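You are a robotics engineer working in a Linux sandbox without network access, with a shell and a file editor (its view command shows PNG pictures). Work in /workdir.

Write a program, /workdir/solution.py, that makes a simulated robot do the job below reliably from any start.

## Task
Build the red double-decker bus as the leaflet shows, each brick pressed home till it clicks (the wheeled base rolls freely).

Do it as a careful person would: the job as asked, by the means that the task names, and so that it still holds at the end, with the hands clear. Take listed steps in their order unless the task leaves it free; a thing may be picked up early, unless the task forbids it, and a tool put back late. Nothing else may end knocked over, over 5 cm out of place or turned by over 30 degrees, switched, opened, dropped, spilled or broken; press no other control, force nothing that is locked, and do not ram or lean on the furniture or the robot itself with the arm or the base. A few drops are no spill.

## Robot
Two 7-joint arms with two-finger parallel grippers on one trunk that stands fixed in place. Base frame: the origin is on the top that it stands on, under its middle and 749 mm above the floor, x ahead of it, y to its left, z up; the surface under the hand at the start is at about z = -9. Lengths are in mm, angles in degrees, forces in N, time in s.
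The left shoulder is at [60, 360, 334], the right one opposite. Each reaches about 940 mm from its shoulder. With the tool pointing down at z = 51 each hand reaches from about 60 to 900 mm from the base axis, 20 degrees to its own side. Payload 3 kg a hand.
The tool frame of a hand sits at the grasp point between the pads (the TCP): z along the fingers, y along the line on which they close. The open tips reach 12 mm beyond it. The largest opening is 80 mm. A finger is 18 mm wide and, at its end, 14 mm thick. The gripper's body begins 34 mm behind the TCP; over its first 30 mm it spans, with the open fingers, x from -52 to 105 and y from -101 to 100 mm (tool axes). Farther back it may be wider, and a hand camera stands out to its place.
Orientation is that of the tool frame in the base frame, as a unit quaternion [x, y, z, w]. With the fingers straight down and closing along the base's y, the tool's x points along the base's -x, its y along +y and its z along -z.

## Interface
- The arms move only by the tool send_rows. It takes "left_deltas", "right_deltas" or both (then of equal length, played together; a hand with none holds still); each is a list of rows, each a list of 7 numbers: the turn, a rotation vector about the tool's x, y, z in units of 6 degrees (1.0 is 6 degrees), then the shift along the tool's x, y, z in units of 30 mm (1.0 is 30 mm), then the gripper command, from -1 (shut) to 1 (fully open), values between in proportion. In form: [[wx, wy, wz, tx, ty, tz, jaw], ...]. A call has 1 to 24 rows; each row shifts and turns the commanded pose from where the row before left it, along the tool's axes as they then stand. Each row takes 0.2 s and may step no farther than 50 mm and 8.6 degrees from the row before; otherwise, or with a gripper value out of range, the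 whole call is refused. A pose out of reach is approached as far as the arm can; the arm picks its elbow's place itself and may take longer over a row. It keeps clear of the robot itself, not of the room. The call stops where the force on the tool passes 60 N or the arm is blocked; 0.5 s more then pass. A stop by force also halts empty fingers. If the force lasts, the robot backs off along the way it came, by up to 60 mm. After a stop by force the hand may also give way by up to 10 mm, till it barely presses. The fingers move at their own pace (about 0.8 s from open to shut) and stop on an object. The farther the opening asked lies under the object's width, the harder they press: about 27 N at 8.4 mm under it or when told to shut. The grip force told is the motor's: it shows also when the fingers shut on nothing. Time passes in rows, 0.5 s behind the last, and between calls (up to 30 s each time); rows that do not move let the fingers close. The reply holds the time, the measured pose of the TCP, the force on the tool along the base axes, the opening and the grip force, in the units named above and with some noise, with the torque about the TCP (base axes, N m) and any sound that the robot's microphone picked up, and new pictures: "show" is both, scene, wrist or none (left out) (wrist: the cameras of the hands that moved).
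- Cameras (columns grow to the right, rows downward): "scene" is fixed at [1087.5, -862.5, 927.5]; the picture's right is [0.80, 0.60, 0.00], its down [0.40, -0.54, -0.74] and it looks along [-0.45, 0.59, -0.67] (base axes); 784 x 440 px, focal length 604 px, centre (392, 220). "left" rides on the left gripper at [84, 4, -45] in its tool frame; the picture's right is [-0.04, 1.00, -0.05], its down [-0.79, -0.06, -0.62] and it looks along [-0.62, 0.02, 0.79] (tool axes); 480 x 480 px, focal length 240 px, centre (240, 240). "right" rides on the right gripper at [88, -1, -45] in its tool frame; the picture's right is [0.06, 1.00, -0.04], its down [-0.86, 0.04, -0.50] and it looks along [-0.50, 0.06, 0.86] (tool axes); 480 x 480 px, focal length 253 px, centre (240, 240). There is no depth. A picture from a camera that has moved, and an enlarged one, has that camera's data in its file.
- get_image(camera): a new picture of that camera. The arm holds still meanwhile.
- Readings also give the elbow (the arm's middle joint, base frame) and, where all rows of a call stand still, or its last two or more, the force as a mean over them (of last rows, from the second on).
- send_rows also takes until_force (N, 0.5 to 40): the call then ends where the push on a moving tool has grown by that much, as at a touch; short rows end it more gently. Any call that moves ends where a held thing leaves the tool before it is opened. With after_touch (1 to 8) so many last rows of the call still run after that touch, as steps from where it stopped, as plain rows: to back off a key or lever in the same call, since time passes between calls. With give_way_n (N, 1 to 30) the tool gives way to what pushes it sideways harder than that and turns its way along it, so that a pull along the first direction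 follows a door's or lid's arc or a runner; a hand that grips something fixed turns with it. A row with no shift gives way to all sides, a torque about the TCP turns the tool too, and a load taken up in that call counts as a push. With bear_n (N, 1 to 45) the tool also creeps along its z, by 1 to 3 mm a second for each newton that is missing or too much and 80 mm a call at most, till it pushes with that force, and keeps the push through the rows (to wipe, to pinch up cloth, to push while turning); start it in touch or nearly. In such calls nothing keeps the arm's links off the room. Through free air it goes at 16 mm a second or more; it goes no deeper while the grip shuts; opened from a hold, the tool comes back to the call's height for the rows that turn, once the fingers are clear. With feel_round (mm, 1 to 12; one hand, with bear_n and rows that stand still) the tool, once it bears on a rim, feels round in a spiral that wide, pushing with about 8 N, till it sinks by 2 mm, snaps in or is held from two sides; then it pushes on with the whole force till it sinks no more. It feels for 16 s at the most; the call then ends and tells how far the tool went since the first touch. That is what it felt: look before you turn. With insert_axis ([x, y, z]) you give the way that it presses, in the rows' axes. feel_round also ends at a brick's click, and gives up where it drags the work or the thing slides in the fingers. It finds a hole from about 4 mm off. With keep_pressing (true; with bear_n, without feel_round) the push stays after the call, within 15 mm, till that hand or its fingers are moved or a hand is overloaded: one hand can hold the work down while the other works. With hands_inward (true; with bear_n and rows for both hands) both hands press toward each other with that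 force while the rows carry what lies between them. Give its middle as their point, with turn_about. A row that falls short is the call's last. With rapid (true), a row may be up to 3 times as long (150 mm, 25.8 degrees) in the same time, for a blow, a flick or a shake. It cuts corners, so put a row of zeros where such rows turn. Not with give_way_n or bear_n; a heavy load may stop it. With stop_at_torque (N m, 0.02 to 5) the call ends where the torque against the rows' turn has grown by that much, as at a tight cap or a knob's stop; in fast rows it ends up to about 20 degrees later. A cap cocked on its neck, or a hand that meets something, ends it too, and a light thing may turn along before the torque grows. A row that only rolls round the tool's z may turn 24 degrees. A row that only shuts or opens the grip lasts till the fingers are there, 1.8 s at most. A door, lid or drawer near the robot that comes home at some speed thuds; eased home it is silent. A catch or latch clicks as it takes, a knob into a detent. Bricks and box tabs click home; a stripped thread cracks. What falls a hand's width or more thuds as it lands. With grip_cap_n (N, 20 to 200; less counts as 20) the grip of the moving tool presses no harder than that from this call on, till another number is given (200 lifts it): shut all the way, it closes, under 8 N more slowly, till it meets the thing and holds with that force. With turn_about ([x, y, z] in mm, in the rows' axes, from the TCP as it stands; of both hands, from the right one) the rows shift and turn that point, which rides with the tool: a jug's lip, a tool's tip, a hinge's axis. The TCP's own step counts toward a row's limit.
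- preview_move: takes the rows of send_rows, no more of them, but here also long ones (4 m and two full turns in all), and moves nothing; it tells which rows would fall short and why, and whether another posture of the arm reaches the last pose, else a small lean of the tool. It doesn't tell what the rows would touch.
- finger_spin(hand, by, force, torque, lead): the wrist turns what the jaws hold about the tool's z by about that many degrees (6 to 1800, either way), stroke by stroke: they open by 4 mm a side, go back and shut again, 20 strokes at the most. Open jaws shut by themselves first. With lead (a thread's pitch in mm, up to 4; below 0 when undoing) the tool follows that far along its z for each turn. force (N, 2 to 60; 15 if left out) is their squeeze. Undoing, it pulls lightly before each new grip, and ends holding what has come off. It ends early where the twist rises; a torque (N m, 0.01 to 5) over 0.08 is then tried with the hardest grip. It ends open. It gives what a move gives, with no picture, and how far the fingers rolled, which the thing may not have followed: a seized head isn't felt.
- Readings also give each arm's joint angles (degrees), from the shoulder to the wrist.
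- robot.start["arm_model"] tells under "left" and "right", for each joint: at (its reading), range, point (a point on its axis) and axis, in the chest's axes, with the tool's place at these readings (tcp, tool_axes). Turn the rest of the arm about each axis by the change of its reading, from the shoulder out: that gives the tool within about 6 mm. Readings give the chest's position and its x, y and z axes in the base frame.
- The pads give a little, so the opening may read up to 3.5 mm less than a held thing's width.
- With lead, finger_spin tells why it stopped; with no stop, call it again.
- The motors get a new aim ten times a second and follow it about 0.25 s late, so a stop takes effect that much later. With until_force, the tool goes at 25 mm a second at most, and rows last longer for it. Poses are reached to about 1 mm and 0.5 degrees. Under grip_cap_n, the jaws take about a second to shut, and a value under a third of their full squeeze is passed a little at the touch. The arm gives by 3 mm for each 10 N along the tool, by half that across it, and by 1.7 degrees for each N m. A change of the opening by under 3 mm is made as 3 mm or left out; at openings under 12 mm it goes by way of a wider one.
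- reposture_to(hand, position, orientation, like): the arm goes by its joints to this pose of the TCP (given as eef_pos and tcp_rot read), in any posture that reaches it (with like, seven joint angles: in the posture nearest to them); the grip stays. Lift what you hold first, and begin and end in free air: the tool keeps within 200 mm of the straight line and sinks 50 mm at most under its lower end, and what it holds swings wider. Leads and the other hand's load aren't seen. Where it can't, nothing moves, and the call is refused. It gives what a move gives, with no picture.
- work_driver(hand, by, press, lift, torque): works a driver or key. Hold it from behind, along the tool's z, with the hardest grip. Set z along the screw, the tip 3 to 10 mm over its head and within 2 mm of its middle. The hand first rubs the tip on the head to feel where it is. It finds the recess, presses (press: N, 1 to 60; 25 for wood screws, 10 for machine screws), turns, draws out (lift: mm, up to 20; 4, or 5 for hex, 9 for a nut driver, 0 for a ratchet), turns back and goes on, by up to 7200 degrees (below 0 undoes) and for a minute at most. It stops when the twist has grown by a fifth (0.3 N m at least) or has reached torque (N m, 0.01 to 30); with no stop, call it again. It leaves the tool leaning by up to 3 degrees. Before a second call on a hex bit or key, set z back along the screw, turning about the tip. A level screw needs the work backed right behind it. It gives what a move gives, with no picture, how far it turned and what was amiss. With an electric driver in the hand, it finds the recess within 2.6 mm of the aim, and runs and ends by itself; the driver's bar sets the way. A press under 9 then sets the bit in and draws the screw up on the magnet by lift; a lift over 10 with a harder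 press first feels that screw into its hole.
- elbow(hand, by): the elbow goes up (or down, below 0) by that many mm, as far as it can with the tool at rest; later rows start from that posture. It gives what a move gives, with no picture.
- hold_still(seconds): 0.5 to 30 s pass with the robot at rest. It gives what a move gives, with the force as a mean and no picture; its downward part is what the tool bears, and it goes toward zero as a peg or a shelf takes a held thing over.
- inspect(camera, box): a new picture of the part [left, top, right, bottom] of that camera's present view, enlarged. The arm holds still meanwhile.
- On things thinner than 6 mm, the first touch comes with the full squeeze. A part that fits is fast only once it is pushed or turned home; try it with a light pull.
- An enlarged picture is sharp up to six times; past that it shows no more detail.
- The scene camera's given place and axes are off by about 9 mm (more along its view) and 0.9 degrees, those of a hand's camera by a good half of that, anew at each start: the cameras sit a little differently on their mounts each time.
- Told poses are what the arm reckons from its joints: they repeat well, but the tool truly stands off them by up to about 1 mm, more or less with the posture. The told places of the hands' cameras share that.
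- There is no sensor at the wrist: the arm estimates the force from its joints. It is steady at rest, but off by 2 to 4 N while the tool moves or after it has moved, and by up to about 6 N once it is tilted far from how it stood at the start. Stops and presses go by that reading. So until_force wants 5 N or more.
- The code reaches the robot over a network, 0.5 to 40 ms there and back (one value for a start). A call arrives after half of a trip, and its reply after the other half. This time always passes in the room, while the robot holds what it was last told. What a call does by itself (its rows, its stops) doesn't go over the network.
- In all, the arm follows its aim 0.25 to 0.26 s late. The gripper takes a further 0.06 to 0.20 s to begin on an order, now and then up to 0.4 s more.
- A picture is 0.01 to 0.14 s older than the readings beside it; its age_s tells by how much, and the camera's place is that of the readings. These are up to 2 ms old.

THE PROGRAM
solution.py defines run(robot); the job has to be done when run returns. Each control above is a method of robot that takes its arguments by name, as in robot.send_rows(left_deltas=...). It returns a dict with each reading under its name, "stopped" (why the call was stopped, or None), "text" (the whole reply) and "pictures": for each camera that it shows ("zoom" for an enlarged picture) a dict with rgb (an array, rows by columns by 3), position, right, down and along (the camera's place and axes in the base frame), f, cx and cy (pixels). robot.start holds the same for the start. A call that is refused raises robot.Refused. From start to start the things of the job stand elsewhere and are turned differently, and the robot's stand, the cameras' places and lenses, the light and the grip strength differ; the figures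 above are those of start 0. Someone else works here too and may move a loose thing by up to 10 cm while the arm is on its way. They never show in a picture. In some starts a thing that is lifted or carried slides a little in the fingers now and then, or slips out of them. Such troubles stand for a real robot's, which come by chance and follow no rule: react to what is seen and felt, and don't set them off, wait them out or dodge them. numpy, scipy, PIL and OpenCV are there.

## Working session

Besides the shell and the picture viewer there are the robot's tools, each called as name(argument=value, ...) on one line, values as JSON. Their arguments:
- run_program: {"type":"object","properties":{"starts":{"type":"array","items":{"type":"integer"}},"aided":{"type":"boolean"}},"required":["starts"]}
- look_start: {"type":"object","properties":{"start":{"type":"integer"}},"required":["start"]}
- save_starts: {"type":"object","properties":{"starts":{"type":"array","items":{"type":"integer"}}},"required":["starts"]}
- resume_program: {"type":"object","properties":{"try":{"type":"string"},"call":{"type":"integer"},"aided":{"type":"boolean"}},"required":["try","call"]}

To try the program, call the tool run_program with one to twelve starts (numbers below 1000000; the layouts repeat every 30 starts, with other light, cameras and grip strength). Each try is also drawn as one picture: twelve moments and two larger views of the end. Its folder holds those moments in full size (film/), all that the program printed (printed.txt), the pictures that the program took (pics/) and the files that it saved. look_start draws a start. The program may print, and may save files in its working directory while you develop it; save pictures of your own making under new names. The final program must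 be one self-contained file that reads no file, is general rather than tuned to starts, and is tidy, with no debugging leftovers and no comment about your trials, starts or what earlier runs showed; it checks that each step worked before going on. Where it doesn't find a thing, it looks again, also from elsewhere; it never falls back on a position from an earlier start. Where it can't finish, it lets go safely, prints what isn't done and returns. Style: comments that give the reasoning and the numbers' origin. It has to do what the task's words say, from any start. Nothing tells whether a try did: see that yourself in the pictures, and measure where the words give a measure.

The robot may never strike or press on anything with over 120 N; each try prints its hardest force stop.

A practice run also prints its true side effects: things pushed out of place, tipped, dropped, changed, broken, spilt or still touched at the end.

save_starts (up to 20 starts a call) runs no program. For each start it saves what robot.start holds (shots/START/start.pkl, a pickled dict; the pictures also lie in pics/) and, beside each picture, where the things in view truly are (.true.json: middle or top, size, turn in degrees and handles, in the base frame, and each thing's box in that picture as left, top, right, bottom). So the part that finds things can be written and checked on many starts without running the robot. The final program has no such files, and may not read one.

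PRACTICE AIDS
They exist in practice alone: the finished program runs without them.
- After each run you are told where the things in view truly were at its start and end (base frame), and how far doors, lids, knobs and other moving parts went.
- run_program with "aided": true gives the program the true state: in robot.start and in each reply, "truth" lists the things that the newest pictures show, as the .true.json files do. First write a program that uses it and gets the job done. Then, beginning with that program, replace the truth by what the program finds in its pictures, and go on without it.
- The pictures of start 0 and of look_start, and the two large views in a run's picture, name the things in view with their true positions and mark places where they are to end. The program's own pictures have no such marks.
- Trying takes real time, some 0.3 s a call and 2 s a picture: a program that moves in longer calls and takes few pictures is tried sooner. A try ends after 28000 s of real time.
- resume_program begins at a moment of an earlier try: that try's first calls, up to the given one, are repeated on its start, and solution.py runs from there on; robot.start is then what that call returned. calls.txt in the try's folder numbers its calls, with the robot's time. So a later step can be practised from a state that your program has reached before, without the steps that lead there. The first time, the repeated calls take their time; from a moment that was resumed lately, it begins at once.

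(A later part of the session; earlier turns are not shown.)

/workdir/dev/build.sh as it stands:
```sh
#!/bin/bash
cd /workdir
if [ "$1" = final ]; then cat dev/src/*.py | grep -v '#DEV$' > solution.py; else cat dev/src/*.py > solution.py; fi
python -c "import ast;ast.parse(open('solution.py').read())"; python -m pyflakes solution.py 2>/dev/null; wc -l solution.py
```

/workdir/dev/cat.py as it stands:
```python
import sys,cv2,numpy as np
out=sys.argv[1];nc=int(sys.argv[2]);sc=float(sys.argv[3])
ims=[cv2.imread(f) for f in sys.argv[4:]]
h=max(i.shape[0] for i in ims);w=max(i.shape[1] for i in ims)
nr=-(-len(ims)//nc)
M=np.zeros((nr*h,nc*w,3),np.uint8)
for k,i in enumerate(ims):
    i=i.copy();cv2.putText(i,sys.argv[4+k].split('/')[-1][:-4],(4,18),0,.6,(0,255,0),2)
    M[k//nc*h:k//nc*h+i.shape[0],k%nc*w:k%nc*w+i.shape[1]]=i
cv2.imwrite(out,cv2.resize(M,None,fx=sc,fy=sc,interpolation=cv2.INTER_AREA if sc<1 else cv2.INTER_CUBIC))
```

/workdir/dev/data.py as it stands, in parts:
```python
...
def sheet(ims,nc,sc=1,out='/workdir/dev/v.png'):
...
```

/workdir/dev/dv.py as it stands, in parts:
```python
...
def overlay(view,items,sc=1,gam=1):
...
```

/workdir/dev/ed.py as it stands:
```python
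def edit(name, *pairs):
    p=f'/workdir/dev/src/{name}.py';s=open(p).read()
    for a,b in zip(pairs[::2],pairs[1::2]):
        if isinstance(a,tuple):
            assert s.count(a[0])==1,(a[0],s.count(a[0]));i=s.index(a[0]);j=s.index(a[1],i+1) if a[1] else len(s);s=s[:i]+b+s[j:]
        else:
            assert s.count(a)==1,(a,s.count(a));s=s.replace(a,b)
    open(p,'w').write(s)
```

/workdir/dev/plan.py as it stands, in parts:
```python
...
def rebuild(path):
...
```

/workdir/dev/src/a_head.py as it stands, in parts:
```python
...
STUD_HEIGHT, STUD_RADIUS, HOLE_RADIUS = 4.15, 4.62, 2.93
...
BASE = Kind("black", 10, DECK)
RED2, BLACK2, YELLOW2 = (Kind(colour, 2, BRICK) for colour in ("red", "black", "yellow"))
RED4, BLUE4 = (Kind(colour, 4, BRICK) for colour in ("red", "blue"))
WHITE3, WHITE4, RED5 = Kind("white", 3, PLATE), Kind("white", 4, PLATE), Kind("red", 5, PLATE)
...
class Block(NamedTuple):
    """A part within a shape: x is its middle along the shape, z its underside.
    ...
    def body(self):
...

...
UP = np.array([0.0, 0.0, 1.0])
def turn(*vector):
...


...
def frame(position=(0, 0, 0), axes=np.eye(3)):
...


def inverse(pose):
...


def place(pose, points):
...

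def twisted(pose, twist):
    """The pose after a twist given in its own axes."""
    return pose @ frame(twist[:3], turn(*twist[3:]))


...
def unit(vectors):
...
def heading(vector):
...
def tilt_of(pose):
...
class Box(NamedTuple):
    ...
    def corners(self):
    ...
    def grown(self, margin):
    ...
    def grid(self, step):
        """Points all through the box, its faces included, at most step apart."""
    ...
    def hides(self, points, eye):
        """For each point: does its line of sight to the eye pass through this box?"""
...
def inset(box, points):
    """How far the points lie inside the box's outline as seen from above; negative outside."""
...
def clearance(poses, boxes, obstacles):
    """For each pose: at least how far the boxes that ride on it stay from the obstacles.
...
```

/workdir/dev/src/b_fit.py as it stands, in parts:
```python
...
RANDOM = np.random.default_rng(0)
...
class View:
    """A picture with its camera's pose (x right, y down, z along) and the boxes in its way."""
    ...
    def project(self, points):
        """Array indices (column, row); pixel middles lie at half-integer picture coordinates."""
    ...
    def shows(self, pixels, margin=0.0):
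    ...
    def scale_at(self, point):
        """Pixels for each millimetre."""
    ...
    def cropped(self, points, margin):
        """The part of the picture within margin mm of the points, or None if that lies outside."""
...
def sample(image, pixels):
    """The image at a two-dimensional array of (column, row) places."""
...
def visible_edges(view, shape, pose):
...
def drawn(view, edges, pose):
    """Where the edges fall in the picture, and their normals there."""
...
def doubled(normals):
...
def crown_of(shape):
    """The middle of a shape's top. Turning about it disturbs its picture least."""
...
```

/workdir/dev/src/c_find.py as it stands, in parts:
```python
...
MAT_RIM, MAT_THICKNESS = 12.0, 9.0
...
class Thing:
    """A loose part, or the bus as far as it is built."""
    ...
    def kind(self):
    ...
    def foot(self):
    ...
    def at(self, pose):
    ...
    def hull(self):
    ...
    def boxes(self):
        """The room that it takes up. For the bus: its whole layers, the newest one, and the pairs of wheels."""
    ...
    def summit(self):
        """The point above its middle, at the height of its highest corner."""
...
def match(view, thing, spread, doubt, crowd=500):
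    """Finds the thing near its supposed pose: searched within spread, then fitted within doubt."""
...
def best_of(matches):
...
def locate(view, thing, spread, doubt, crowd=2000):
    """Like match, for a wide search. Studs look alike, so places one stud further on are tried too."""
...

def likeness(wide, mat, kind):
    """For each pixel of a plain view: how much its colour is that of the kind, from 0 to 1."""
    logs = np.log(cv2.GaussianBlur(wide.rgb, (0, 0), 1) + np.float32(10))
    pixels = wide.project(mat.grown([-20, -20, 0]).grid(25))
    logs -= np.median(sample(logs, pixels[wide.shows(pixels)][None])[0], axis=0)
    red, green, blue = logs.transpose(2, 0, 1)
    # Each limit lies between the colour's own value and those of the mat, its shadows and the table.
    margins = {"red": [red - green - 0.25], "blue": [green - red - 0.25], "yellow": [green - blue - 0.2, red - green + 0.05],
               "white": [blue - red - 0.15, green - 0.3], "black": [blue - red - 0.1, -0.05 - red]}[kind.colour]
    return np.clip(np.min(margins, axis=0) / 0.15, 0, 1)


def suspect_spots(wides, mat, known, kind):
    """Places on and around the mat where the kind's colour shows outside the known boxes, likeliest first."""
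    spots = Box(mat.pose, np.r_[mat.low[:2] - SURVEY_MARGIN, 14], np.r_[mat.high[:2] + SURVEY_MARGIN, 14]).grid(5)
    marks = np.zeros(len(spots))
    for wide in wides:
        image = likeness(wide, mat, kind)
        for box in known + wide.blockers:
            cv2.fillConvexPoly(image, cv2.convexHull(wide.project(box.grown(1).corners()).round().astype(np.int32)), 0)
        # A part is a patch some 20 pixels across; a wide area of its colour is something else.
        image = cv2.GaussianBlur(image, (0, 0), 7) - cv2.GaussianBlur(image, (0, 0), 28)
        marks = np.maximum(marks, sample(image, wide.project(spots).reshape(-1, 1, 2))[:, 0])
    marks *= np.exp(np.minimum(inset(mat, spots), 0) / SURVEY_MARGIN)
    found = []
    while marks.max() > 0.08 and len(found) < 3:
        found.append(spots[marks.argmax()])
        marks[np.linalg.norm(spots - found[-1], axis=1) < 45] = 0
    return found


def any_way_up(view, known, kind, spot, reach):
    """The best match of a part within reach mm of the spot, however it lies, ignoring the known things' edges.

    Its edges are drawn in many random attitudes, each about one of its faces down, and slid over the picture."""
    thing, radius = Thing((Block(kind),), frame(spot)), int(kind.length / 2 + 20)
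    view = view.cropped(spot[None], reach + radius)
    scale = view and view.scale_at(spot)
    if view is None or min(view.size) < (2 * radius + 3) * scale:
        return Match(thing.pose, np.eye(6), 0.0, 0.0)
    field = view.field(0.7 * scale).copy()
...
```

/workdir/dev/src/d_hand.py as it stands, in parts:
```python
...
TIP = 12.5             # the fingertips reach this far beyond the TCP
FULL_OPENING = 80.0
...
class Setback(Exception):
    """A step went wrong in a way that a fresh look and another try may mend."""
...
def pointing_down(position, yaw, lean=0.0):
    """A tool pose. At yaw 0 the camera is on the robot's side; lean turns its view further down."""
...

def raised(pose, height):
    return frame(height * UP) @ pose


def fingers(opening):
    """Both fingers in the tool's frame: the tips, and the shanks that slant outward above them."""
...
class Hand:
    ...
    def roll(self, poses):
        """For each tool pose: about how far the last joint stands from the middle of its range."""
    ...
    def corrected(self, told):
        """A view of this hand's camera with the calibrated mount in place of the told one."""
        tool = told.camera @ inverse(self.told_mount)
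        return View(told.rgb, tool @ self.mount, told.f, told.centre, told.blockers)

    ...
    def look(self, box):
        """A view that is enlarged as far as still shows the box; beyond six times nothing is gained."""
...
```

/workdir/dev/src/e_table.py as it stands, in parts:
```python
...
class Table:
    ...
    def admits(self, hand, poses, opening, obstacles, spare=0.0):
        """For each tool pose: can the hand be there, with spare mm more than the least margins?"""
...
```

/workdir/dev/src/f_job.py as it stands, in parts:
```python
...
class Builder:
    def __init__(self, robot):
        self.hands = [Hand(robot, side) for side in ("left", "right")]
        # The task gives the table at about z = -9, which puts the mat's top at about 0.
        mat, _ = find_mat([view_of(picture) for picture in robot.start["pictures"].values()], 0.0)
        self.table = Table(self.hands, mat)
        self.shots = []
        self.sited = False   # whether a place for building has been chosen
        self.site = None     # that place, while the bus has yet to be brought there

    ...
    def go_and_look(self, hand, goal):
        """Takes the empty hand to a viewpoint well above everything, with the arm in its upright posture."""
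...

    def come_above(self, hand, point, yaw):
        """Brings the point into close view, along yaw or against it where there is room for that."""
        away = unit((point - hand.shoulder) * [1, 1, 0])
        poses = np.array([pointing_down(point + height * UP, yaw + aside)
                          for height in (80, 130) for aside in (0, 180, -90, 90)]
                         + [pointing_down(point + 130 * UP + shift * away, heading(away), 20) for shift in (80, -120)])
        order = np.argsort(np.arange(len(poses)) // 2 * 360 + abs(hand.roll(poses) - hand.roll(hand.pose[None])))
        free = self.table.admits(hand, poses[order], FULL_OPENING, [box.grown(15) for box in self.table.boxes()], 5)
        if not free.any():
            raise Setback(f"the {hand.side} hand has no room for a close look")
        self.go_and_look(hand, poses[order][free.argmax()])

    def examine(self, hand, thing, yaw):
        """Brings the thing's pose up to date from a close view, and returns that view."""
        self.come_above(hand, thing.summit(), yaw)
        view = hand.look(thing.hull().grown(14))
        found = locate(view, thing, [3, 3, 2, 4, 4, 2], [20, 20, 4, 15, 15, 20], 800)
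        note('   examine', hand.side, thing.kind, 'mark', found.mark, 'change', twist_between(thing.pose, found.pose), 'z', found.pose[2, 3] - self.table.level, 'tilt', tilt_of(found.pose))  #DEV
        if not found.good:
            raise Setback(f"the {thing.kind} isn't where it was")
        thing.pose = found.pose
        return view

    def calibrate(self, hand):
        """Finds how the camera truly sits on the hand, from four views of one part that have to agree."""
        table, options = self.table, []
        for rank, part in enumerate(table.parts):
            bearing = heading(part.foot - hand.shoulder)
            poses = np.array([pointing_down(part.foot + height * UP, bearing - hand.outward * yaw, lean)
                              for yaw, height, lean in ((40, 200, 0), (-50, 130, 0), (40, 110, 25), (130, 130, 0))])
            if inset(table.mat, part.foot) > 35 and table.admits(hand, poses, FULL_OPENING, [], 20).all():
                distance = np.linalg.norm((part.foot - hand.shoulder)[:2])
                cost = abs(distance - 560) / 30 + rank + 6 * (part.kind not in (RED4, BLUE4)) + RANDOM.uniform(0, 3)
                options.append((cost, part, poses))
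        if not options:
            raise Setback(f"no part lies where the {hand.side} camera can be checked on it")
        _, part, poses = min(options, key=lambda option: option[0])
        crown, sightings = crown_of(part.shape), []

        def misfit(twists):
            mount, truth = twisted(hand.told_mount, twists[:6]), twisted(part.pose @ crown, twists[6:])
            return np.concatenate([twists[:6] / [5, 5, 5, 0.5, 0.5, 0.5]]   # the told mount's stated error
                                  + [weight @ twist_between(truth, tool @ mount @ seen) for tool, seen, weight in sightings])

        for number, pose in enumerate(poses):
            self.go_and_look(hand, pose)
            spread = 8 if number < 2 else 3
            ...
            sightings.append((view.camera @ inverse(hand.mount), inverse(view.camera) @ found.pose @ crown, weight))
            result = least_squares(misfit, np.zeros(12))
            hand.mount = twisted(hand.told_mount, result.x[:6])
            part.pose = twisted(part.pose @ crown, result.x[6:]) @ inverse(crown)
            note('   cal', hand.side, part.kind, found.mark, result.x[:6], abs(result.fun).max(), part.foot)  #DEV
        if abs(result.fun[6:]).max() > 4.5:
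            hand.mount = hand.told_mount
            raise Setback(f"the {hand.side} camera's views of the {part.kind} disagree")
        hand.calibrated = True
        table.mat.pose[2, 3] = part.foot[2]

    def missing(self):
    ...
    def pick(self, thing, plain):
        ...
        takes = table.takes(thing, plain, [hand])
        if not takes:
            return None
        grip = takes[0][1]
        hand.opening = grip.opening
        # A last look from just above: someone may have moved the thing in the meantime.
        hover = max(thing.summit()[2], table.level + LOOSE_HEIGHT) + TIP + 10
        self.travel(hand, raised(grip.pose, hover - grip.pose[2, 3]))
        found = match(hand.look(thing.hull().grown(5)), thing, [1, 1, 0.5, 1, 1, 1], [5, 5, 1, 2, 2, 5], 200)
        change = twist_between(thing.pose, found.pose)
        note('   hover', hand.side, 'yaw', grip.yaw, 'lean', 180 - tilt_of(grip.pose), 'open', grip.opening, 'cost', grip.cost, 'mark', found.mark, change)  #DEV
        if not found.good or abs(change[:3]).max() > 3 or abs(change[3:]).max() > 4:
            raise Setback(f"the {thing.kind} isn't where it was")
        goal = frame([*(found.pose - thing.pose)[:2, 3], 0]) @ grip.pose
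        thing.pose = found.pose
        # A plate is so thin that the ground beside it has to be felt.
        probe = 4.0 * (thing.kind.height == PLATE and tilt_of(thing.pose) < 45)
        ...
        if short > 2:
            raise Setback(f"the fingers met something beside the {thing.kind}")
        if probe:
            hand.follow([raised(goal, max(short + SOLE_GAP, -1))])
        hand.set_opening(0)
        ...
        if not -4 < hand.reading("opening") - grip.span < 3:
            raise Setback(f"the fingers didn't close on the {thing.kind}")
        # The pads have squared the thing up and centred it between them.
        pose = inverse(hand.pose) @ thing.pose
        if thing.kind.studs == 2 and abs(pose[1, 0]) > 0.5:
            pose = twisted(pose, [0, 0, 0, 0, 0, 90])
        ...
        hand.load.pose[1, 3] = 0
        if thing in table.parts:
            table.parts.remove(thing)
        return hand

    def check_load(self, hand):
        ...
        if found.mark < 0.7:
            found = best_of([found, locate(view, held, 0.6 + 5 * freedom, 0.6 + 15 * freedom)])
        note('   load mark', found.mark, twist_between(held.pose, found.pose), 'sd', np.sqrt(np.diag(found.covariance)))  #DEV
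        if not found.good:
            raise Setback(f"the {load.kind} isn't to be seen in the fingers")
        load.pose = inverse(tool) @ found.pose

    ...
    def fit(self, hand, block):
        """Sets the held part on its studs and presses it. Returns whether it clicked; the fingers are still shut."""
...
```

```bash
cd /workdir/dev; cat > e1.py <<'EOF'
from ed import edit
edit('f_job',
("        # The pads have squared the thing up and centred it between them.", "        if thing in table.parts:\n            table.parts.remove(thing)"),
'''        # The pads have turned the thing square to them about the tool's z, and centred it between them.
        pose = inverse(hand.pose) @ thing.pose
        if thing.kind.studs == 2 and abs(pose[1, 0]) > 0.5:
            pose = twisted(pose, [0, 0, 0, 0, 0, 90])
        closing = np.round(pose[1, :3])
        pose = frame(axes=turn(0, 0, 90 - heading(pose[:3, :3] @ closing))) @ pose
        pose[1, 3] += place(inverse(pose), (TIP - 5) * UP) @ closing
        hand.load = thing.at(pose)
''',
'''locate(view, held, 0.6 + 5 * freedom, 0.6 + 15 * freedom)])
''','''locate(view, held, 0.6 + 5 * freedom, 0.6 + 15 * freedom)])
        if not found.good:
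            # What was taken at a slant may also have rolled.
            found = locate(view, held, [3, 3, 3, 6, 6, 6], [9, 9, 9, 15, 15, 15])
''',
("    def come_above(self", "        found = locate(view, thing, [3, 3, 2, 4, 4, 2]"),
'''    def come_above(self, hand, thing, yaw):
        """Brings the thing into close view, along yaw or against it where there is room and nothing hides it."""
        point = thing.summit()
        away = unit((point - hand.shoulder) * [1, 1, 0])
        poses = np.array([pointing_down(point + height * UP, yaw + aside)
                          for height in (80, 130) for aside in (0, 180, -90, 90)]
                         + [pointing_down(point + 130 * UP + shift * away, heading(away), 20) for shift in (80, -120)])
        points = thing.body().grid(8)
        hidden = [sum(box.hides(points, eye).mean() for box in self.table.boxes(thing)) > 0.4
                  for eye in (poses @ hand.mount)[:, :3, 3]]
        order = np.lexsort([abs(hand.roll(poses) - hand.roll(hand.pose[None])), np.arange(len(poses)) // 2, hidden])
        free = self.table.admits(hand, poses[order], FULL_OPENING, [box.grown(15) for box in self.table.boxes()], 5)
        if not free.any():
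            raise Setback(f"the {hand.side} hand has no room for a close look")
        self.go_and_look(hand, poses[order][free.argmax()])

    def look_at(self, hand, thing, margin):
        """An enlarged view of the thing, in which all else counts as being in the way."""
        view = hand.look(thing.hull().grown(margin))
        view.blockers += self.table.boxes(thing)
        return view

    def examine(self, hand, thing, yaw):
        """Brings the thing's pose up to date from a close view, and returns that view."""
        self.come_above(hand, thing, yaw)
        view = self.look_at(hand, thing, 14)
''',
"match(hand.look(thing.hull().grown(5)), thing,", "match(self.look_at(hand, thing, 5), thing,",
("                cost = abs(distance - 560) / 30", "                options.append((cost, part, poses))"),
'''                # Before the cameras are checked, only the colour is sure to tell a brick from a plate.
                doubtful = {"blue": 0, "yellow": 1, "white": 2, "black": 2, "red": 3}[part.kind.colour]
                failed = sum(inset(part.hull(), spot) > 0 for spot in self.poor_marks)
                cost = abs(distance - 560) / 30 + rank + 10 * doubtful + 25 * failed
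''',
'''        crown, sightings = crown_of(part.shape), []
''','''        self.poor_marks.append(part.foot)
        crown, sightings = crown_of(part.shape), []
''',
'''        hand.calibrated = True
''','''        hand.calibrated = True
        self.poor_marks.pop()
''',
'''        self.shots = []
        self.sited''','''        self.shots = []
        self.poor_marks = []   # where the parts lie on which a camera's check has failed
        self.sited''',
)
EOF
PYTHONPATH=. python e1.py; grep -n "come_above\|hand.look(" src/f_job.py; cat tints.py; cat fake.py | head -60
```

```text
112:    def come_above(self, hand, thing, yaw):
130:        view = hand.look(thing.hull().grown(margin))
136:        self.come_above(hand, thing, yaw)
173:            view = hand.look(part.hull().grown(3 * spread))
265:        view = hand.look(load.at(hand.pose @ load.pose).hull().grown(4))
421:        view = hand.look(Box(pose, np.r_[low[:2], high[2] - 2 * LOOSE_HEIGHT], high).grown(3))
import glob, re, numpy as np, collections
S = collections.defaultdict(list); cal = []
for f in sorted(glob.glob('../runs/0[12][0-9]_start*/log.txt')):
    if '022_start25' in f: continue
    n = 0; R = collections.defaultdict(list); prev = None
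    for l in open(f):
        n += l.startswith('mat ')
        m = re.match(r'    (\w+) 2x(\d+) \w+ .*array\(\[(.*?),(.*?)\]\)', l)
        if m and n >= 2: R[m[1]].append((float(m[3]), float(m[4])))
        if l.startswith('   cal '): prev = (prev or []) + [l]
        if prev and len(prev) == 4:
            x = [float(v) for v in re.findall(r'-?\d+\.\d*', prev[-1])]; cal.append(x[1:8] + [min(float(re.findall(r'-?\d+\.\d*', p)[0]) for p in prev)]); prev = None
        if l.startswith('SETBACK'): prev = None
    for k, v in R.items(): S[k] += v
for k, v in S.items():
    v = np.array(v); print(k, len(v), 'red', np.percentile(v[:, 0], [0, 1, 10, 50, 90, 99, 100]).round(2), 'yel', np.percentile(v[:, 1], [0, 1, 10, 50, 90, 99, 100]).round(2))
cal = np.array(cal); print(len(cal), np.percentile(abs(cal), [0, 10, 50, 90, 95], axis=0).round(2))
from dv import *
class Fake:
    def __init__(s,n):
        s.start=pickle.load(open(f'/workdir/shots/{n%30}/start.pkl','rb'));s.r=dict(s.start);s.r['stopped']=None;s.rows=0
    def send_rows(s,**k):
        s.r=dict(s.r)
        for h in('left','right'):
            T=frame(s.r[h+'_eef_pos'],Rotation.from_quat(s.r[h+'_tcp_rot']).as_matrix())
            for r in k.get(h+'_deltas',[]):
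                r=np.array(r);assert np.linalg.norm(r[:3])*6<=8.6 and np.linalg.norm(r[3:6])*30<=50;s.rows+=1
                T=T@frame(r[3:6]*30,turn(*r[:3]*6))
            s.r[h+'_eef_pos']=T[:3,3];s.r[h+'_tcp_rot']=Rotation.from_matrix(T[:3,:3]).as_quat()
        return s.r
    def get_image(s,camera):
        p=dict(s.start['pictures'][camera]);P=lambda r:frame(r[camera+'_eef_pos'],Rotation.from_quat(r[camera+'_tcp_rot']).as_matrix())
        C=P(s.r)@inverse(P(s.start))@mkview(p).camera
        p.update(right=C[:3,0],down=C[:3,1],along=C[:3,2],position=C[:3,3]);return {'pictures':{camera:p,'zoom':p}}
    def inspect(s,camera,box): print(box,end=' ');return s.get_image(camera)
if __name__=='__main__':
    r=Fake(29);b=Builder(r);b.photograph(0);print(r.rows,[h.pose[:3,3] for h in b.hands]);b.interpret()
    h=b.hands[1]
    for rr in(760,780,790,800): print(h.reaches(np.array([pointing_down([60+rr,-360,15],0)])),h.wrists(np.array([pointing_down([60+rr,-360,15],0)]))[0,:3,3])
    print(h.roll(np.array([pointing_down([500,-360,15],y) for y in(-119,45,209)])))
    b.table.parts=[Thing((Block(RED4),),frame([550,-200,0]))]
    try: b.calibrate(h)
    except Setback as e: print(e,h.pose)
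```

```bash
cd /workdir/dev; ./build.sh; cat dv.py; cat > cs.py <<'EOF'
from plan import *
import glob, collections
S=collections.defaultdict(list)
for p in sorted(glob.glob('../runs/0[12][19]_start*/survey1.pkl')):
    try: b=rebuild(p)
    except Exception as e: continue
    t=b.table
    for wide,_ in b.views:
        logs=np.log(cv2.GaussianBlur(wide.rgb,(0,0),1)+np.float32(10))
        px=wide.project(t.mat.grown([-20,-20,0]).grid(25));logs-=np.median(sample(logs,px[wide.shows(px)][None])[0],axis=0)
        def add(name,pts,boxes):
            px=wide.project(pts);ok=wide.shows(px)
            for bx in boxes+wide.blockers+[t.board]: ok&=~bx.grown(3).hides(pts,wide.eye)
            if ok.any(): S[name].append(sample(logs,px[ok][None])[0])
        for q in t.parts: add(q.kind.colour,q.body().grown([-3,-3,-3]).grid(5),t.boxes(q))
        g=Box(t.mat.pose,np.r_[t.mat.low[:2]-[10,100],0],np.r_[t.mat.high[:2]+[15,100],0]).grid(7);i=inset(t.mat,g)
        add('weave',g[i>16],t.boxes());add('rim',g[(i>3)&(i<9)],t.boxes());add('table',g[i<-12],t.boxes())
        add('floor',Box(t.mat.pose,np.r_[t.mat.high[0]+70,-400,0],np.r_[t.mat.high[0]+140,400,0]).grid(9),t.boxes())
for k,v in S.items():
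    v=np.vstack(v);r,g,bl=v.T;P=lambda x:np.percentile(x,[1,10,50,90,99]).round(2)
    print(f'{k:7}',len(v),'r-g',P(r-g),'g-b',P(g-bl),'b-r',P(bl-r),'g',P(g))
EOF
python cs.py
```

```text
1783 solution.py
import glob,time
from data import *
for _f in sorted(glob.glob('/workdir/dev/src/*.py')): exec(compile(open(_f).read(),_f,'exec'))
def mkview(p,bl=()):
    A=np.c_[p['right'],p['down'],p['along']];A=Rotation.from_matrix(A).as_matrix()
    return View(p['rgb'],frame(p['position'],A),p['f'],(p['cx'],p['cy']),bl)
def kind_of(t):
    n=t['name']
    if 'base' in n: return BASE
    c=n.replace('light ','').split()[0]
    return Kind(c,int(round(t['size'][0]/16)),PLATE if 'plate' in n else BRICK)
def pose_of(t): return frame([*t['centre'][:2],t['centre'][2]-t['size'][2]/2],turn(0,0,t['yaw']))
def overlay(view,items,sc=1,gam=1):
    im=cv2.resize(view.rgb,None,fx=sc,fy=sc,interpolation=cv2.INTER_CUBIC)
    if gam!=1: im=(255*(im/255)**gam).astype(np.uint8)
    for shape,pose in items:
        e=visible_edges(view,shape,pose)
        px=np.round((view.project(place(pose,e.points))+.5)*sc-.5).astype(int)
        px=px[(px[:,0]<im.shape[1])&(px[:,1]<im.shape[0])]
        im[px[:,1],px[:,0]]=(0,255,0)
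    return im
rng=np.random.default_rng(0)
def calview(s,d,CAL=pickle.load(open('/workdir/dev/cal.pkl','rb'))):
    v=mkview(d['pic']);v.camera=v.camera@CAL[s,d['hand']];return v
def matz(D): return np.median([t['foot_top_z'][0] for d in D for t in d['truth'] or []])
def mosaic(s,D):
    w=[d for d in D if d['tag']=='wide'][1];v=calview(s,w)
    big=cv2.resize(v.rgb,None,fx=4,fy=4,interpolation=cv2.INTER_CUBIC)
    for k,d in enumerate([d for d in D if d['tag']=='tile']): big[k//4*480:k//4*480+480,k%4*480:k%4*480+480]=d['pic']['rgb']
    return View(big,v.camera,d['pic']['f'],(960,960))
blue    76246 r-g [-0.7  -0.62 -0.49 -0.4  -0.29] g-b [-0.53 -0.45 -0.36 -0.27 -0.23] b-r [0.55 0.72 0.86 0.99 1.09] g [-0.23  0.19  0.4   0.54  0.63]
white   20167 r-g [-0.26 -0.2  -0.17 -0.14 -0.11] g-b [-0.32 -0.25 -0.17 -0.12 -0.07] b-r [0.21 0.29 0.34 0.44 0.51] g [0.33 0.45 0.58 0.74 0.82]
yellow  10780 r-g [-0.07  0.04  0.13  0.22  0.29] g-b [0.14 0.26 0.5  0.9  1.29] b-r [-1.51 -1.05 -0.63 -0.34 -0.15] g [-0.35 -0.    0.23  0.4   0.5 ]
red     109150 r-g [0.27 0.46 0.71 1.   1.29] g-b [-0.62 -0.44 -0.27 -0.04  0.13] b-r [-1.07 -0.76 -0.45 -0.2  -0.08] g [-1.24 -0.87 -0.51 -0.18  0.03]
black   21310 r-g [-0.25 -0.21 -0.16 -0.1  -0.03] g-b [-0.33 -0.26 -0.2  -0.1   0.02] b-r [0.04 0.21 0.36 0.45 0.52] g [-1.24 -0.87 -0.55 -0.24 -0.04]
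weave   143150 r-g [-0.07 -0.04 -0.01  0.01  0.04] g-b [-0.07 -0.03  0.    0.03  0.05] b-r [-0.06 -0.03  0.    0.06  0.13] g [-0.39 -0.16  0.01  0.12  0.23]
rim     9737 r-g [-0.18 -0.12 -0.08 -0.05 -0.  ] g-b [-0.12 -0.02  0.04  0.1   0.16] b-r [-0.13 -0.05  0.04  0.13  0.28] g [0.31 0.49 0.59 0.68 0.76]
table   47740 r-g [-0.19 -0.14 -0.08  0.01  0.09] g-b [-0.13 -0.07  0.07  0.28  0.4 ] b-r [-0.35 -0.2   0.    0.13  0.29] g [0.28 0.38 0.54 0.71 0.91]
floor   29367 r-g [-0.2  -0.15 -0.12 -0.08 -0.04] g-b [-0.32 -0.21 -0.15 -0.09 -0.04] b-r [0.13 0.19 0.27 0.35 0.5 ] g [0.28 0.39 0.54 0.69 0.8 ]
```

```bash
cd /workdir/dev; cat > e2.py <<'EOF'
from ed import edit
edit('c_find', ("def likeness(wide, mat, kind):", None), '''def likeness(wide, mat, kind):
    """For each pixel of a plain view: how much its colour is that of the kind, from 0 to 1."""
    logs = np.log(cv2.GaussianBlur(wide.rgb, (0, 0), 1) + np.float32(10))
    pixels = wide.project(mat.grown([-20, -20, 0]).grid(25))
    logs -= np.median(sample(logs, pixels[wide.shows(pixels)][None])[0], axis=0)
    red, green, blue = logs.transpose(2, 0, 1)
    # Each limit lies between the colour's own value and those of the mat, its shadows and the table.
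    margins = {"red": [red - green - 0.2], "blue": [green - red - 0.25], "yellow": [green - blue - 0.15, red - green + 0.05],
               "white": [blue - red - 0.14, green - 0.1], "black": [blue - red - 0.1, -0.05 - red]}[kind.colour]
    return np.clip(np.min(margins, axis=0) / 0.1, 0, 1)


def outline(view, box):
    return cv2.convexHull(view.project(box.corners()).round().astype(np.int32))


def suspect_spots(wide, mat, known, kind):
    """Up to two places on or by the mat where the view shows more of the kind's colour than the known things explain."""
    image = likeness(wide, mat, kind)
    explained = [Box(thing.pose, *block.body()).grown(3) if block.kind != BASE else Thing((block,), thing.pose).hull()
                 for thing in known for block in thing.shape if block.kind.colour == kind.colour]
    for box in explained:
        cv2.fillConvexPoly(image, outline(wide, box), 0)
    # A part is a patch some 20 pixels across; a wide area of its colour is something else.
    image = cv2.GaussianBlur(image, (0, 0), 5) - 2 * cv2.GaussianBlur(image, (0, 0), 30)
    spots = Box(mat.pose, np.r_[mat.low[:2] - 70, 10], np.r_[mat.high[:2] + 70, 10]).grid(5)
    marks = sample(image, wide.project(spots).reshape(-1, 1, 2))[:, 0] * np.where(inset(mat, spots) > 0, 1, 0.5)
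    for box in wide.blockers:
        marks[box.hides(spots, wide.eye)] = 0
    found = []
    while marks.max() > 0.12 and len(found) < 2:
        found.append(spots[marks.argmax()])
        marks[np.linalg.norm(spots - found[-1], axis=1) < 45] = 0
    return found


def rough_attitudes(sharp, colour, known, kind, spot, reach):
    """Poses in which a part may lie within reach mm of the spot, however it is turned, likeliest first.

    It is drawn in many random attitudes, each with about one of its faces down, at a pixel for each
    millimetre. Its edges are slid over those of the picture, less the known things' edges, and its
    area over the colour map."""
    part, radius = Thing((Block(kind),), frame()), int(kind.length / 2 + 20)
    view, scale = sharp.cropped(spot[None], reach + radius), sharp.scale_at(spot)
    if view is None or min(view.size) < (2 * radius + 3) * scale:
        return []
    field = view.field(0.7 * scale).copy()
    for other in known:
        for pixel in drawn(view, visible_edges(view, other.shape, other.pose), other.pose)[0]:
            cv2.circle(field, pixel.round().astype(int).tolist(), round(0.7 * scale), 0, cv2.FILLED)
    colour = cv2.getRectSubPix(cv2.resize(colour, tuple(sharp.size)), tuple(view.size),
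                               tuple(sharp.centre - view.centre + (view.size - 1) / 2))
    field = cv2.resize(np.dstack([field, colour - 0.7]), None, fx=1 / scale, fy=1 / scale, interpolation=cv2.INTER_AREA)
    field = cv2.GaussianBlur(field, (0, 0), 0.8)
    middle = (view.project(spot) + 0.5) / scale
    sketch = View(np.zeros((2 * radius + 1,) * 2), view.camera, view.f / scale, radius + 0.5 - middle + view.centre / scale)
    faces, tries = [turn(*quarter) for quarter in ((0, 0, 0), (0, 0, 180), (90, 0, 0), (0, 90, 0), (180, 0, 0))], []
    for face, wobble, _ in product(faces, (0, 10, 25), range(120)):
        axes = turn(0, 0, RANDOM.uniform(0, 360)) @ turn(*RANDOM.normal(size=2) * wobble, 0) @ face
        pose = frame(spot, axes) @ frame(-(kind.height + STUD_HEIGHT) / 2 * UP)
        pixels, normals = drawn(sketch, visible_edges(sketch, part.shape, pose), pose)
        pattern = np.zeros((*sketch.size, 3), np.float32)
        cv2.fillConvexPoly(pattern, outline(sketch, Box(pose, *part.shape[0].body())), (0, 0, 0.15))
        columns, rows = pixels.round().astype(int).T
        pattern[rows, columns, :2] = doubled(normals)
        _, mark, _, corner = cv2.minMaxLoc(cv2.matchTemplate(field, pattern, cv2.TM_CCORR))
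        shift = view.camera[:3, :2] @ (np.add(corner, radius + 0.5) - middle)
        tries.append((mark / np.linalg.norm(pattern), frame(shift) @ pose))
    return [pose for _, pose in sorted(tries, key=lambda each: -each[0])[:12]]


def resting_places(part, eye, supports):
    """The poses along the part's line of sight in which it comes to rest on one of the boxes."""
    poses = np.array([frame(step * unit(part.summit() - eye)) @ part.pose for step in range(-150, 150)])
    free = clearance(poses, [part.hull()], supports) > -1
    return poses[:-1][free[:-1] & ~free[1:]]


def hunt(sharp, wide, mat, known, kind):
    """Finds a part that has tumbled, or lies on the bus or on another part. The bus is the first of the known things."""
    table_top = Box(raised(mat.pose, -MAT_THICKNESS), np.array([-999, -999, -99]), np.array([999, 999, 0]))
    boxes = [box for thing in known for box in thing.boxes()]
    views = [View(view.rgb, view.camera, view.f, view.centre, plain.blockers + [box.grown(-2) for box in boxes])
             for view, plain in zip(sharp, wide)]
    part, results = Thing((Block(kind),), frame()), []
    for view, plain in zip(views, wide):
        colour = likeness(plain, mat, kind)
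        unblocked = View(view.rgb, view.camera, view.f, view.centre)
        for spot, reach in [(known[0].summit(), 90)] + [(spot, 35) for spot in suspect_spots(plain, mat, known, kind)]:
            for rough in rough_attitudes(unblocked, colour, known, kind, spot, reach):
                for pose in resting_places(part.at(rough), view.eye, boxes + [mat, table_top]):
                    found = match(view, part.at(pose), [1.5] * 3 + [6] * 3, [3] * 3 + [30] * 3, 300)
                    inside = part.at(found.pose).body().grown(-3).grid(4)
                    for box in view.blockers:
                        inside = inside[~box.hides(inside, view.eye)]
                    if not found.good or len(inside) < 10 or sample(colour, plain.project(inside)[None]).mean() < 0.6:
                        continue
                    if abs(clearance(found.pose[None], [part.hull()], boxes + [mat, table_top])[0]) < 6:
                        fits = [found] + [match(other, part.at(found.pose), [1.5] * 3 + [3] * 3, [3] * 3 + [9] * 3, 150)
                                          for other in views if other is not view]
                        results.append((sum(fit.evidence for fit in fits), part.at(best_of(fits).pose)))
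                        results[-1][1].info = [(round(float(f.mark), 2), int(f.evidence)) for f in fits]  #DEV
    return max(results, key=lambda result: result[0])[1] if results else None
''')
edit('d_hand', '''def raised(pose, height):
    return frame(height * UP) @ pose


''', '')
edit('a_head', '''def twisted(pose, twist):''', '''def raised(pose, height):
    return frame(height * UP) @ pose


def twisted(pose, twist):''')
edit('d_hand', "told.centre, told.blockers)", "told.centre, told.blockers)")
EOF
PYTHONPATH=. python e2.py; cat > th.py <<'EOF'
from plan import *
ims=[]
for p in sys.argv[2:]:
    b=rebuild(p);t=b.table;wides=[v[0] for v in b.views];sharp=[v[1] for v in b.views]
    for w in wides: w.blockers.append(t.board)
    for kind in list(b.missing().elements()):
        t0=time.time();f=hunt(sharp,wides,t.mat,[t.bus]+t.parts,kind)
        print(len(ims),p[-24:],kind,f and (f.foot.round(),int(tilt_of(f.pose)),int(f.hull().corners()[:,2].min()-t.level),f.info),round(time.time()-t0),flush=True)
        if f:
            t.parts.append(f)
            for v in sharp:
                c=v.cropped(f.pose[None,:3,3],55)
                ims.append(cv2.resize(overlay(c,[(f.shape,f.pose)],2),(400,400),interpolation=cv2.INTER_AREA) if c else np.zeros((400,400,3),np.uint8))
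sheet(ims,6,.55);import shutil;shutil.copy('v.png',sys.argv[1])
EOF
(python th.py h1.png ../runs/022_start23/survey3.pkl > h1.txt 2>&1 &  python th.py h2.png ../runs/022_start14/survey4.pkl ../runs/022_start24/survey2.pkl > h2.txt 2>&1; wait); cat h1.txt h2.txt
```

```text
0 /022_start23/survey3.pkl blue 2x4 brick (array([404.,  87.,  26.]), 179, 0, [(0.91, 357), (0.92, 363)]) 46
2 /022_start23/survey3.pkl red 2x4 brick None 61
2 /022_start23/survey3.pkl black 2x2 brick None 45
2 /022_start23/survey3.pkl red 2x5 plate (array([578., 175.,  16.]), 176, 0, [(0.91, 409), (0.87, 381)]) 65
4 /022_start23/survey3.pkl red 2x5 plate None 65
0 /022_start14/survey4.pkl white 2x3 plate (array([369., 132.,  82.]), 0, 75, [(0.85, 247), (0.88, 282)]) 52
2 /022_start14/survey4.pkl white 2x3 plate (array([324., 120.,  14.]), 179, -4, [(0.86, 243), (0.85, 212)]) 51
4 /022_start14/survey4.pkl red 2x2 brick None 38
4 /022_start24/survey2.pkl white 2x3 plate None 50
4 /022_start24/survey2.pkl white 2x3 plate (array([428., 125.,  81.]), 0, 75, [(0.81, 229), (0.82, 249)]) 50
6 /022_start24/survey2.pkl red 2x4 brick None 54
6 /022_start24/survey2.pkl red 2x2 brick (array([420., -69.,  24.]), 179, -4, [(0.83, 184), (0.86, 196)]) 44
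```

```bash
cd /workdir/dev; cat > td.py <<'EOF'
from plan import *
import dv
ims=[]
for p,kind,xyz in [('022_start23/survey3',BLACK2,(408,-238,15)),('022_start23/survey3',RED4,(514,54,70)),('022_start14/survey4',RED2,(347,-129,15)),('022_start24/survey2',RED4,(445,200,80)),('022_start24/survey2',WHITE3,(491,-309,10))][int(sys.argv[1])::2]:
    b=rebuild(f'../runs/{p}.pkl');t=b.table;known=[t.bus]+t.parts;boxes=t.boxes();xyz=np.array(xyz,float)
    part=Thing((Block(kind),),frame())
    for plain,sh in b.views:
        view=View(sh.rgb,sh.camera,sh.f,sh.centre,plain.blockers+[x.grown(-2) for x in boxes]);un=View(sh.rgb,sh.camera,sh.f,sh.centre)
        print(p,kind,'suspects',[s.round() for s in suspect_spots(plain,t.mat,known,kind)])
        col=likeness(plain,t.mat,kind)
        R=rough_attitudes(un,col,known,kind,*((t.bus.summit(),90) if xyz[2]>50 else (xyz,35)))
        out=[]
        for k,r in enumerate(R):
            for pose in resting_places(part.at(r),view.eye,boxes+[t.mat]):
                f=match(view,part.at(pose),[1.5]*3+[6]*3,[3]*3+[30]*3,300);out.append((f.evidence,f,k))
        out.sort(key=lambda x:-x[0]);print('  ',[(k,round(float(f.mark),2),int(e),int(tilt_of(f.pose))) for e,f,k in out[:6]])
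        c=un.cropped(xyz[None],60)
        if c and out: ims+=[cv2.resize(overlay(c,[(part.shape,q)],2),(400,400),interpolation=cv2.INTER_AREA) for q in (R[0],out[0][1].pose)]
sheet(ims,4,.9);import shutil;shutil.copy('v.png',f'h{sys.argv[1]}.png')
EOF
python td.py 0 > h1.txt 2>&1 & python td.py 1 > h2.txt 2>&1; wait; cat h1.txt h2.txt; python cat.py v.png 1 0.8 h0.png h1.png
```

```text
022_start23/survey3 black 2x2 brick suspects [array([ 407., -249.,   13.]), array([573., -61.,  13.])]
   []
022_start23/survey3 black 2x2 brick suspects [array([408.,  91.,  13.]), array([556., 287.,  13.])]
   []
022_start14/survey4 red 2x2 brick suspects [array([ 342., -135.,   17.]), array([244., 200.,  17.])]
   []
022_start14/survey4 red 2x2 brick suspects [array([ 347., -130.,   17.]), array([244., 210.,  17.])]
   [(5, 0.17, -37, 96), (3, 0.21, -39, 94)]
022_start24/survey2 white 2x3 plate suspects [array([421., 121.,  15.]), array([ 406., -253.,   15.])]
   [(9, 0.74, 193, 19), (7, 0.72, 162, 19), (1, 0.47, 49, 16), (1, 0.34, -5, 13)]
022_start24/survey2 white 2x3 plate suspects [array([429., 165.,  15.]), array([ 296., -266.,   15.])]
   [(6, 0.74, 207, 19), (4, 0.75, 196, 18), (7, 0.73, 183, 17), (10, 0.73, 183, 17), (5, 0.73, 183, 17), (8, 0.73, 183, 17)]
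022_start23/survey3 red 2x4 brick suspects [array([566., 179.,  13.]), array([602., -16.,  13.])]
   []
022_start23/survey3 red 2x4 brick suspects [array([575., 172.,  13.]), array([531.,  99.,  13.])]
   []
022_start24/survey2 red 2x4 brick suspects [array([417., -72.,  15.]), array([433., 235.,  15.])]
   [(10, 0.42, 27, 25), (11, 0.41, 22, 14), (4, 0.4, 21, 9), (1, 0.4, 19, 10)]
022_start24/survey2 red 2x4 brick suspects [array([446., 273.,  15.]), array([422., -73.,  15.])]
   [(10, 0.66, 137, 8)]
```

View /workdir/dev/v.png

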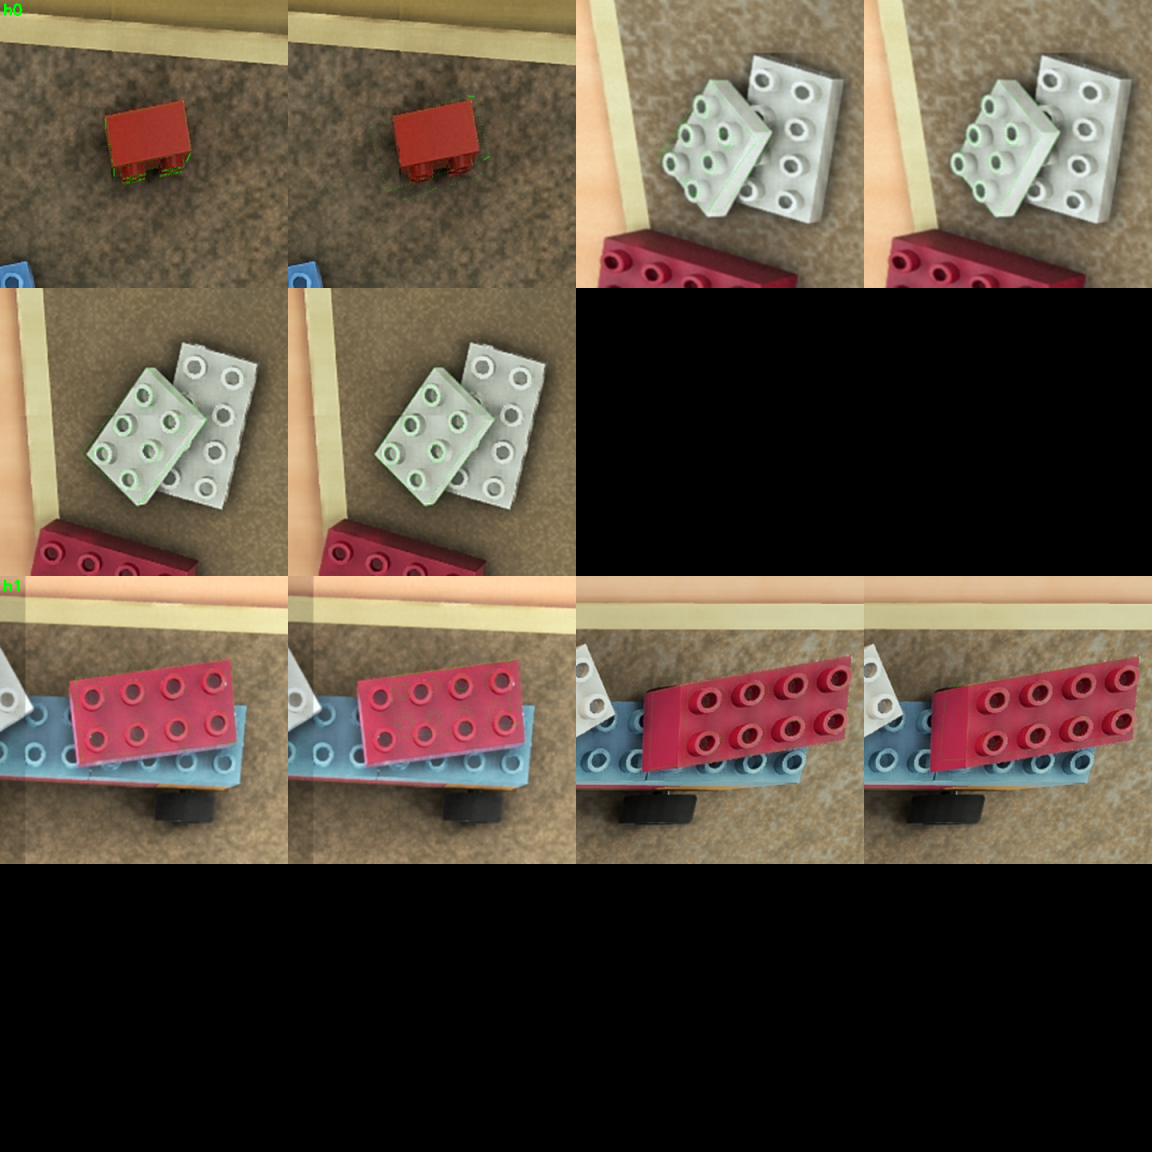

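```bash
cd /workdir/dev; cat > e3.py <<'EOF'
from ed import edit
edit('c_find', "free = clearance(poses, [part.hull()], supports) > -1", "free = clearance(poses, part.at(frame()).boxes(), supports) > -1",
('''               "white": [blue - red - 0.14''', "    return np.clip(np.min(margins"),
'''               "white": [blue - red - 0.14, red - green + 0.33, green - 0.1],
               "black": [blue - red - 0.1, red - green + 0.33, -0.05 - red]}[kind.colour]
''')
EOF
PYTHONPATH=. python e3.py; (python th.py h1.png ../runs/022_start23/survey3.pkl > h1.txt 2>&1 &  python th.py h2.png ../runs/022_start14/survey4.pkl ../runs/022_start24/survey2.pkl > h2.txt 2>&1; wait); cat h1.txt h2.txt
```

```text
0 /022_start23/survey3.pkl blue 2x4 brick (array([404.,  87.,  26.]), 179, 0, [(0.92, 363), (0.91, 358)]) 45
2 /022_start23/survey3.pkl red 2x4 brick (array([511.,  52.,  69.]), 22, 52, [(0.81, 326), (0.76, 285)]) 60
4 /022_start23/survey3.pkl black 2x2 brick (array([ 409., -250.,   18.]), 90, -1, [(0.72, 150), (0.51, 65)]) 46
6 /022_start23/survey3.pkl red 2x5 plate (array([578., 175.,  15.]), 173, -1, [(0.91, 410), (0.87, 381)]) 70
8 /022_start23/survey3.pkl red 2x5 plate (array([602., -68.,  45.]), 104, -1, [(0.8, 353), (0.35, -2)]) 71
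0 /022_start14/survey4.pkl white 2x3 plate (array([369., 132.,  83.]), 0, 75, [(0.85, 248), (0.88, 282)]) 57
2 /022_start14/survey4.pkl white 2x3 plate (array([324., 119.,  16.]), 179, -1, [(0.87, 245), (0.85, 213)]) 47
4 /022_start14/survey4.pkl red 2x2 brick (array([ 335., -131.,   21.]), 90, -1, [(0.65, 115), (0.55, 81)]) 43
6 /022_start24/survey2.pkl white 2x3 plate (array([428., 125.,  81.]), 0, 75, [(0.82, 249), (0.82, 232)]) 55
8 /022_start24/survey2.pkl white 2x3 plate (array([ 492., -306.,   14.]), 19, 0, [(0.76, 218), (0.74, 193)]) 40
10 /022_start24/survey2.pkl red 2x4 brick (array([444., 202.,  79.]), 0, 74, [(0.86, 321), (0.81, 326)]) 64
12 /022_start24/survey2.pkl red 2x2 brick (array([420., -69.,  25.]), 179, -3, [(0.82, 180), (0.86, 196)]) 35
```

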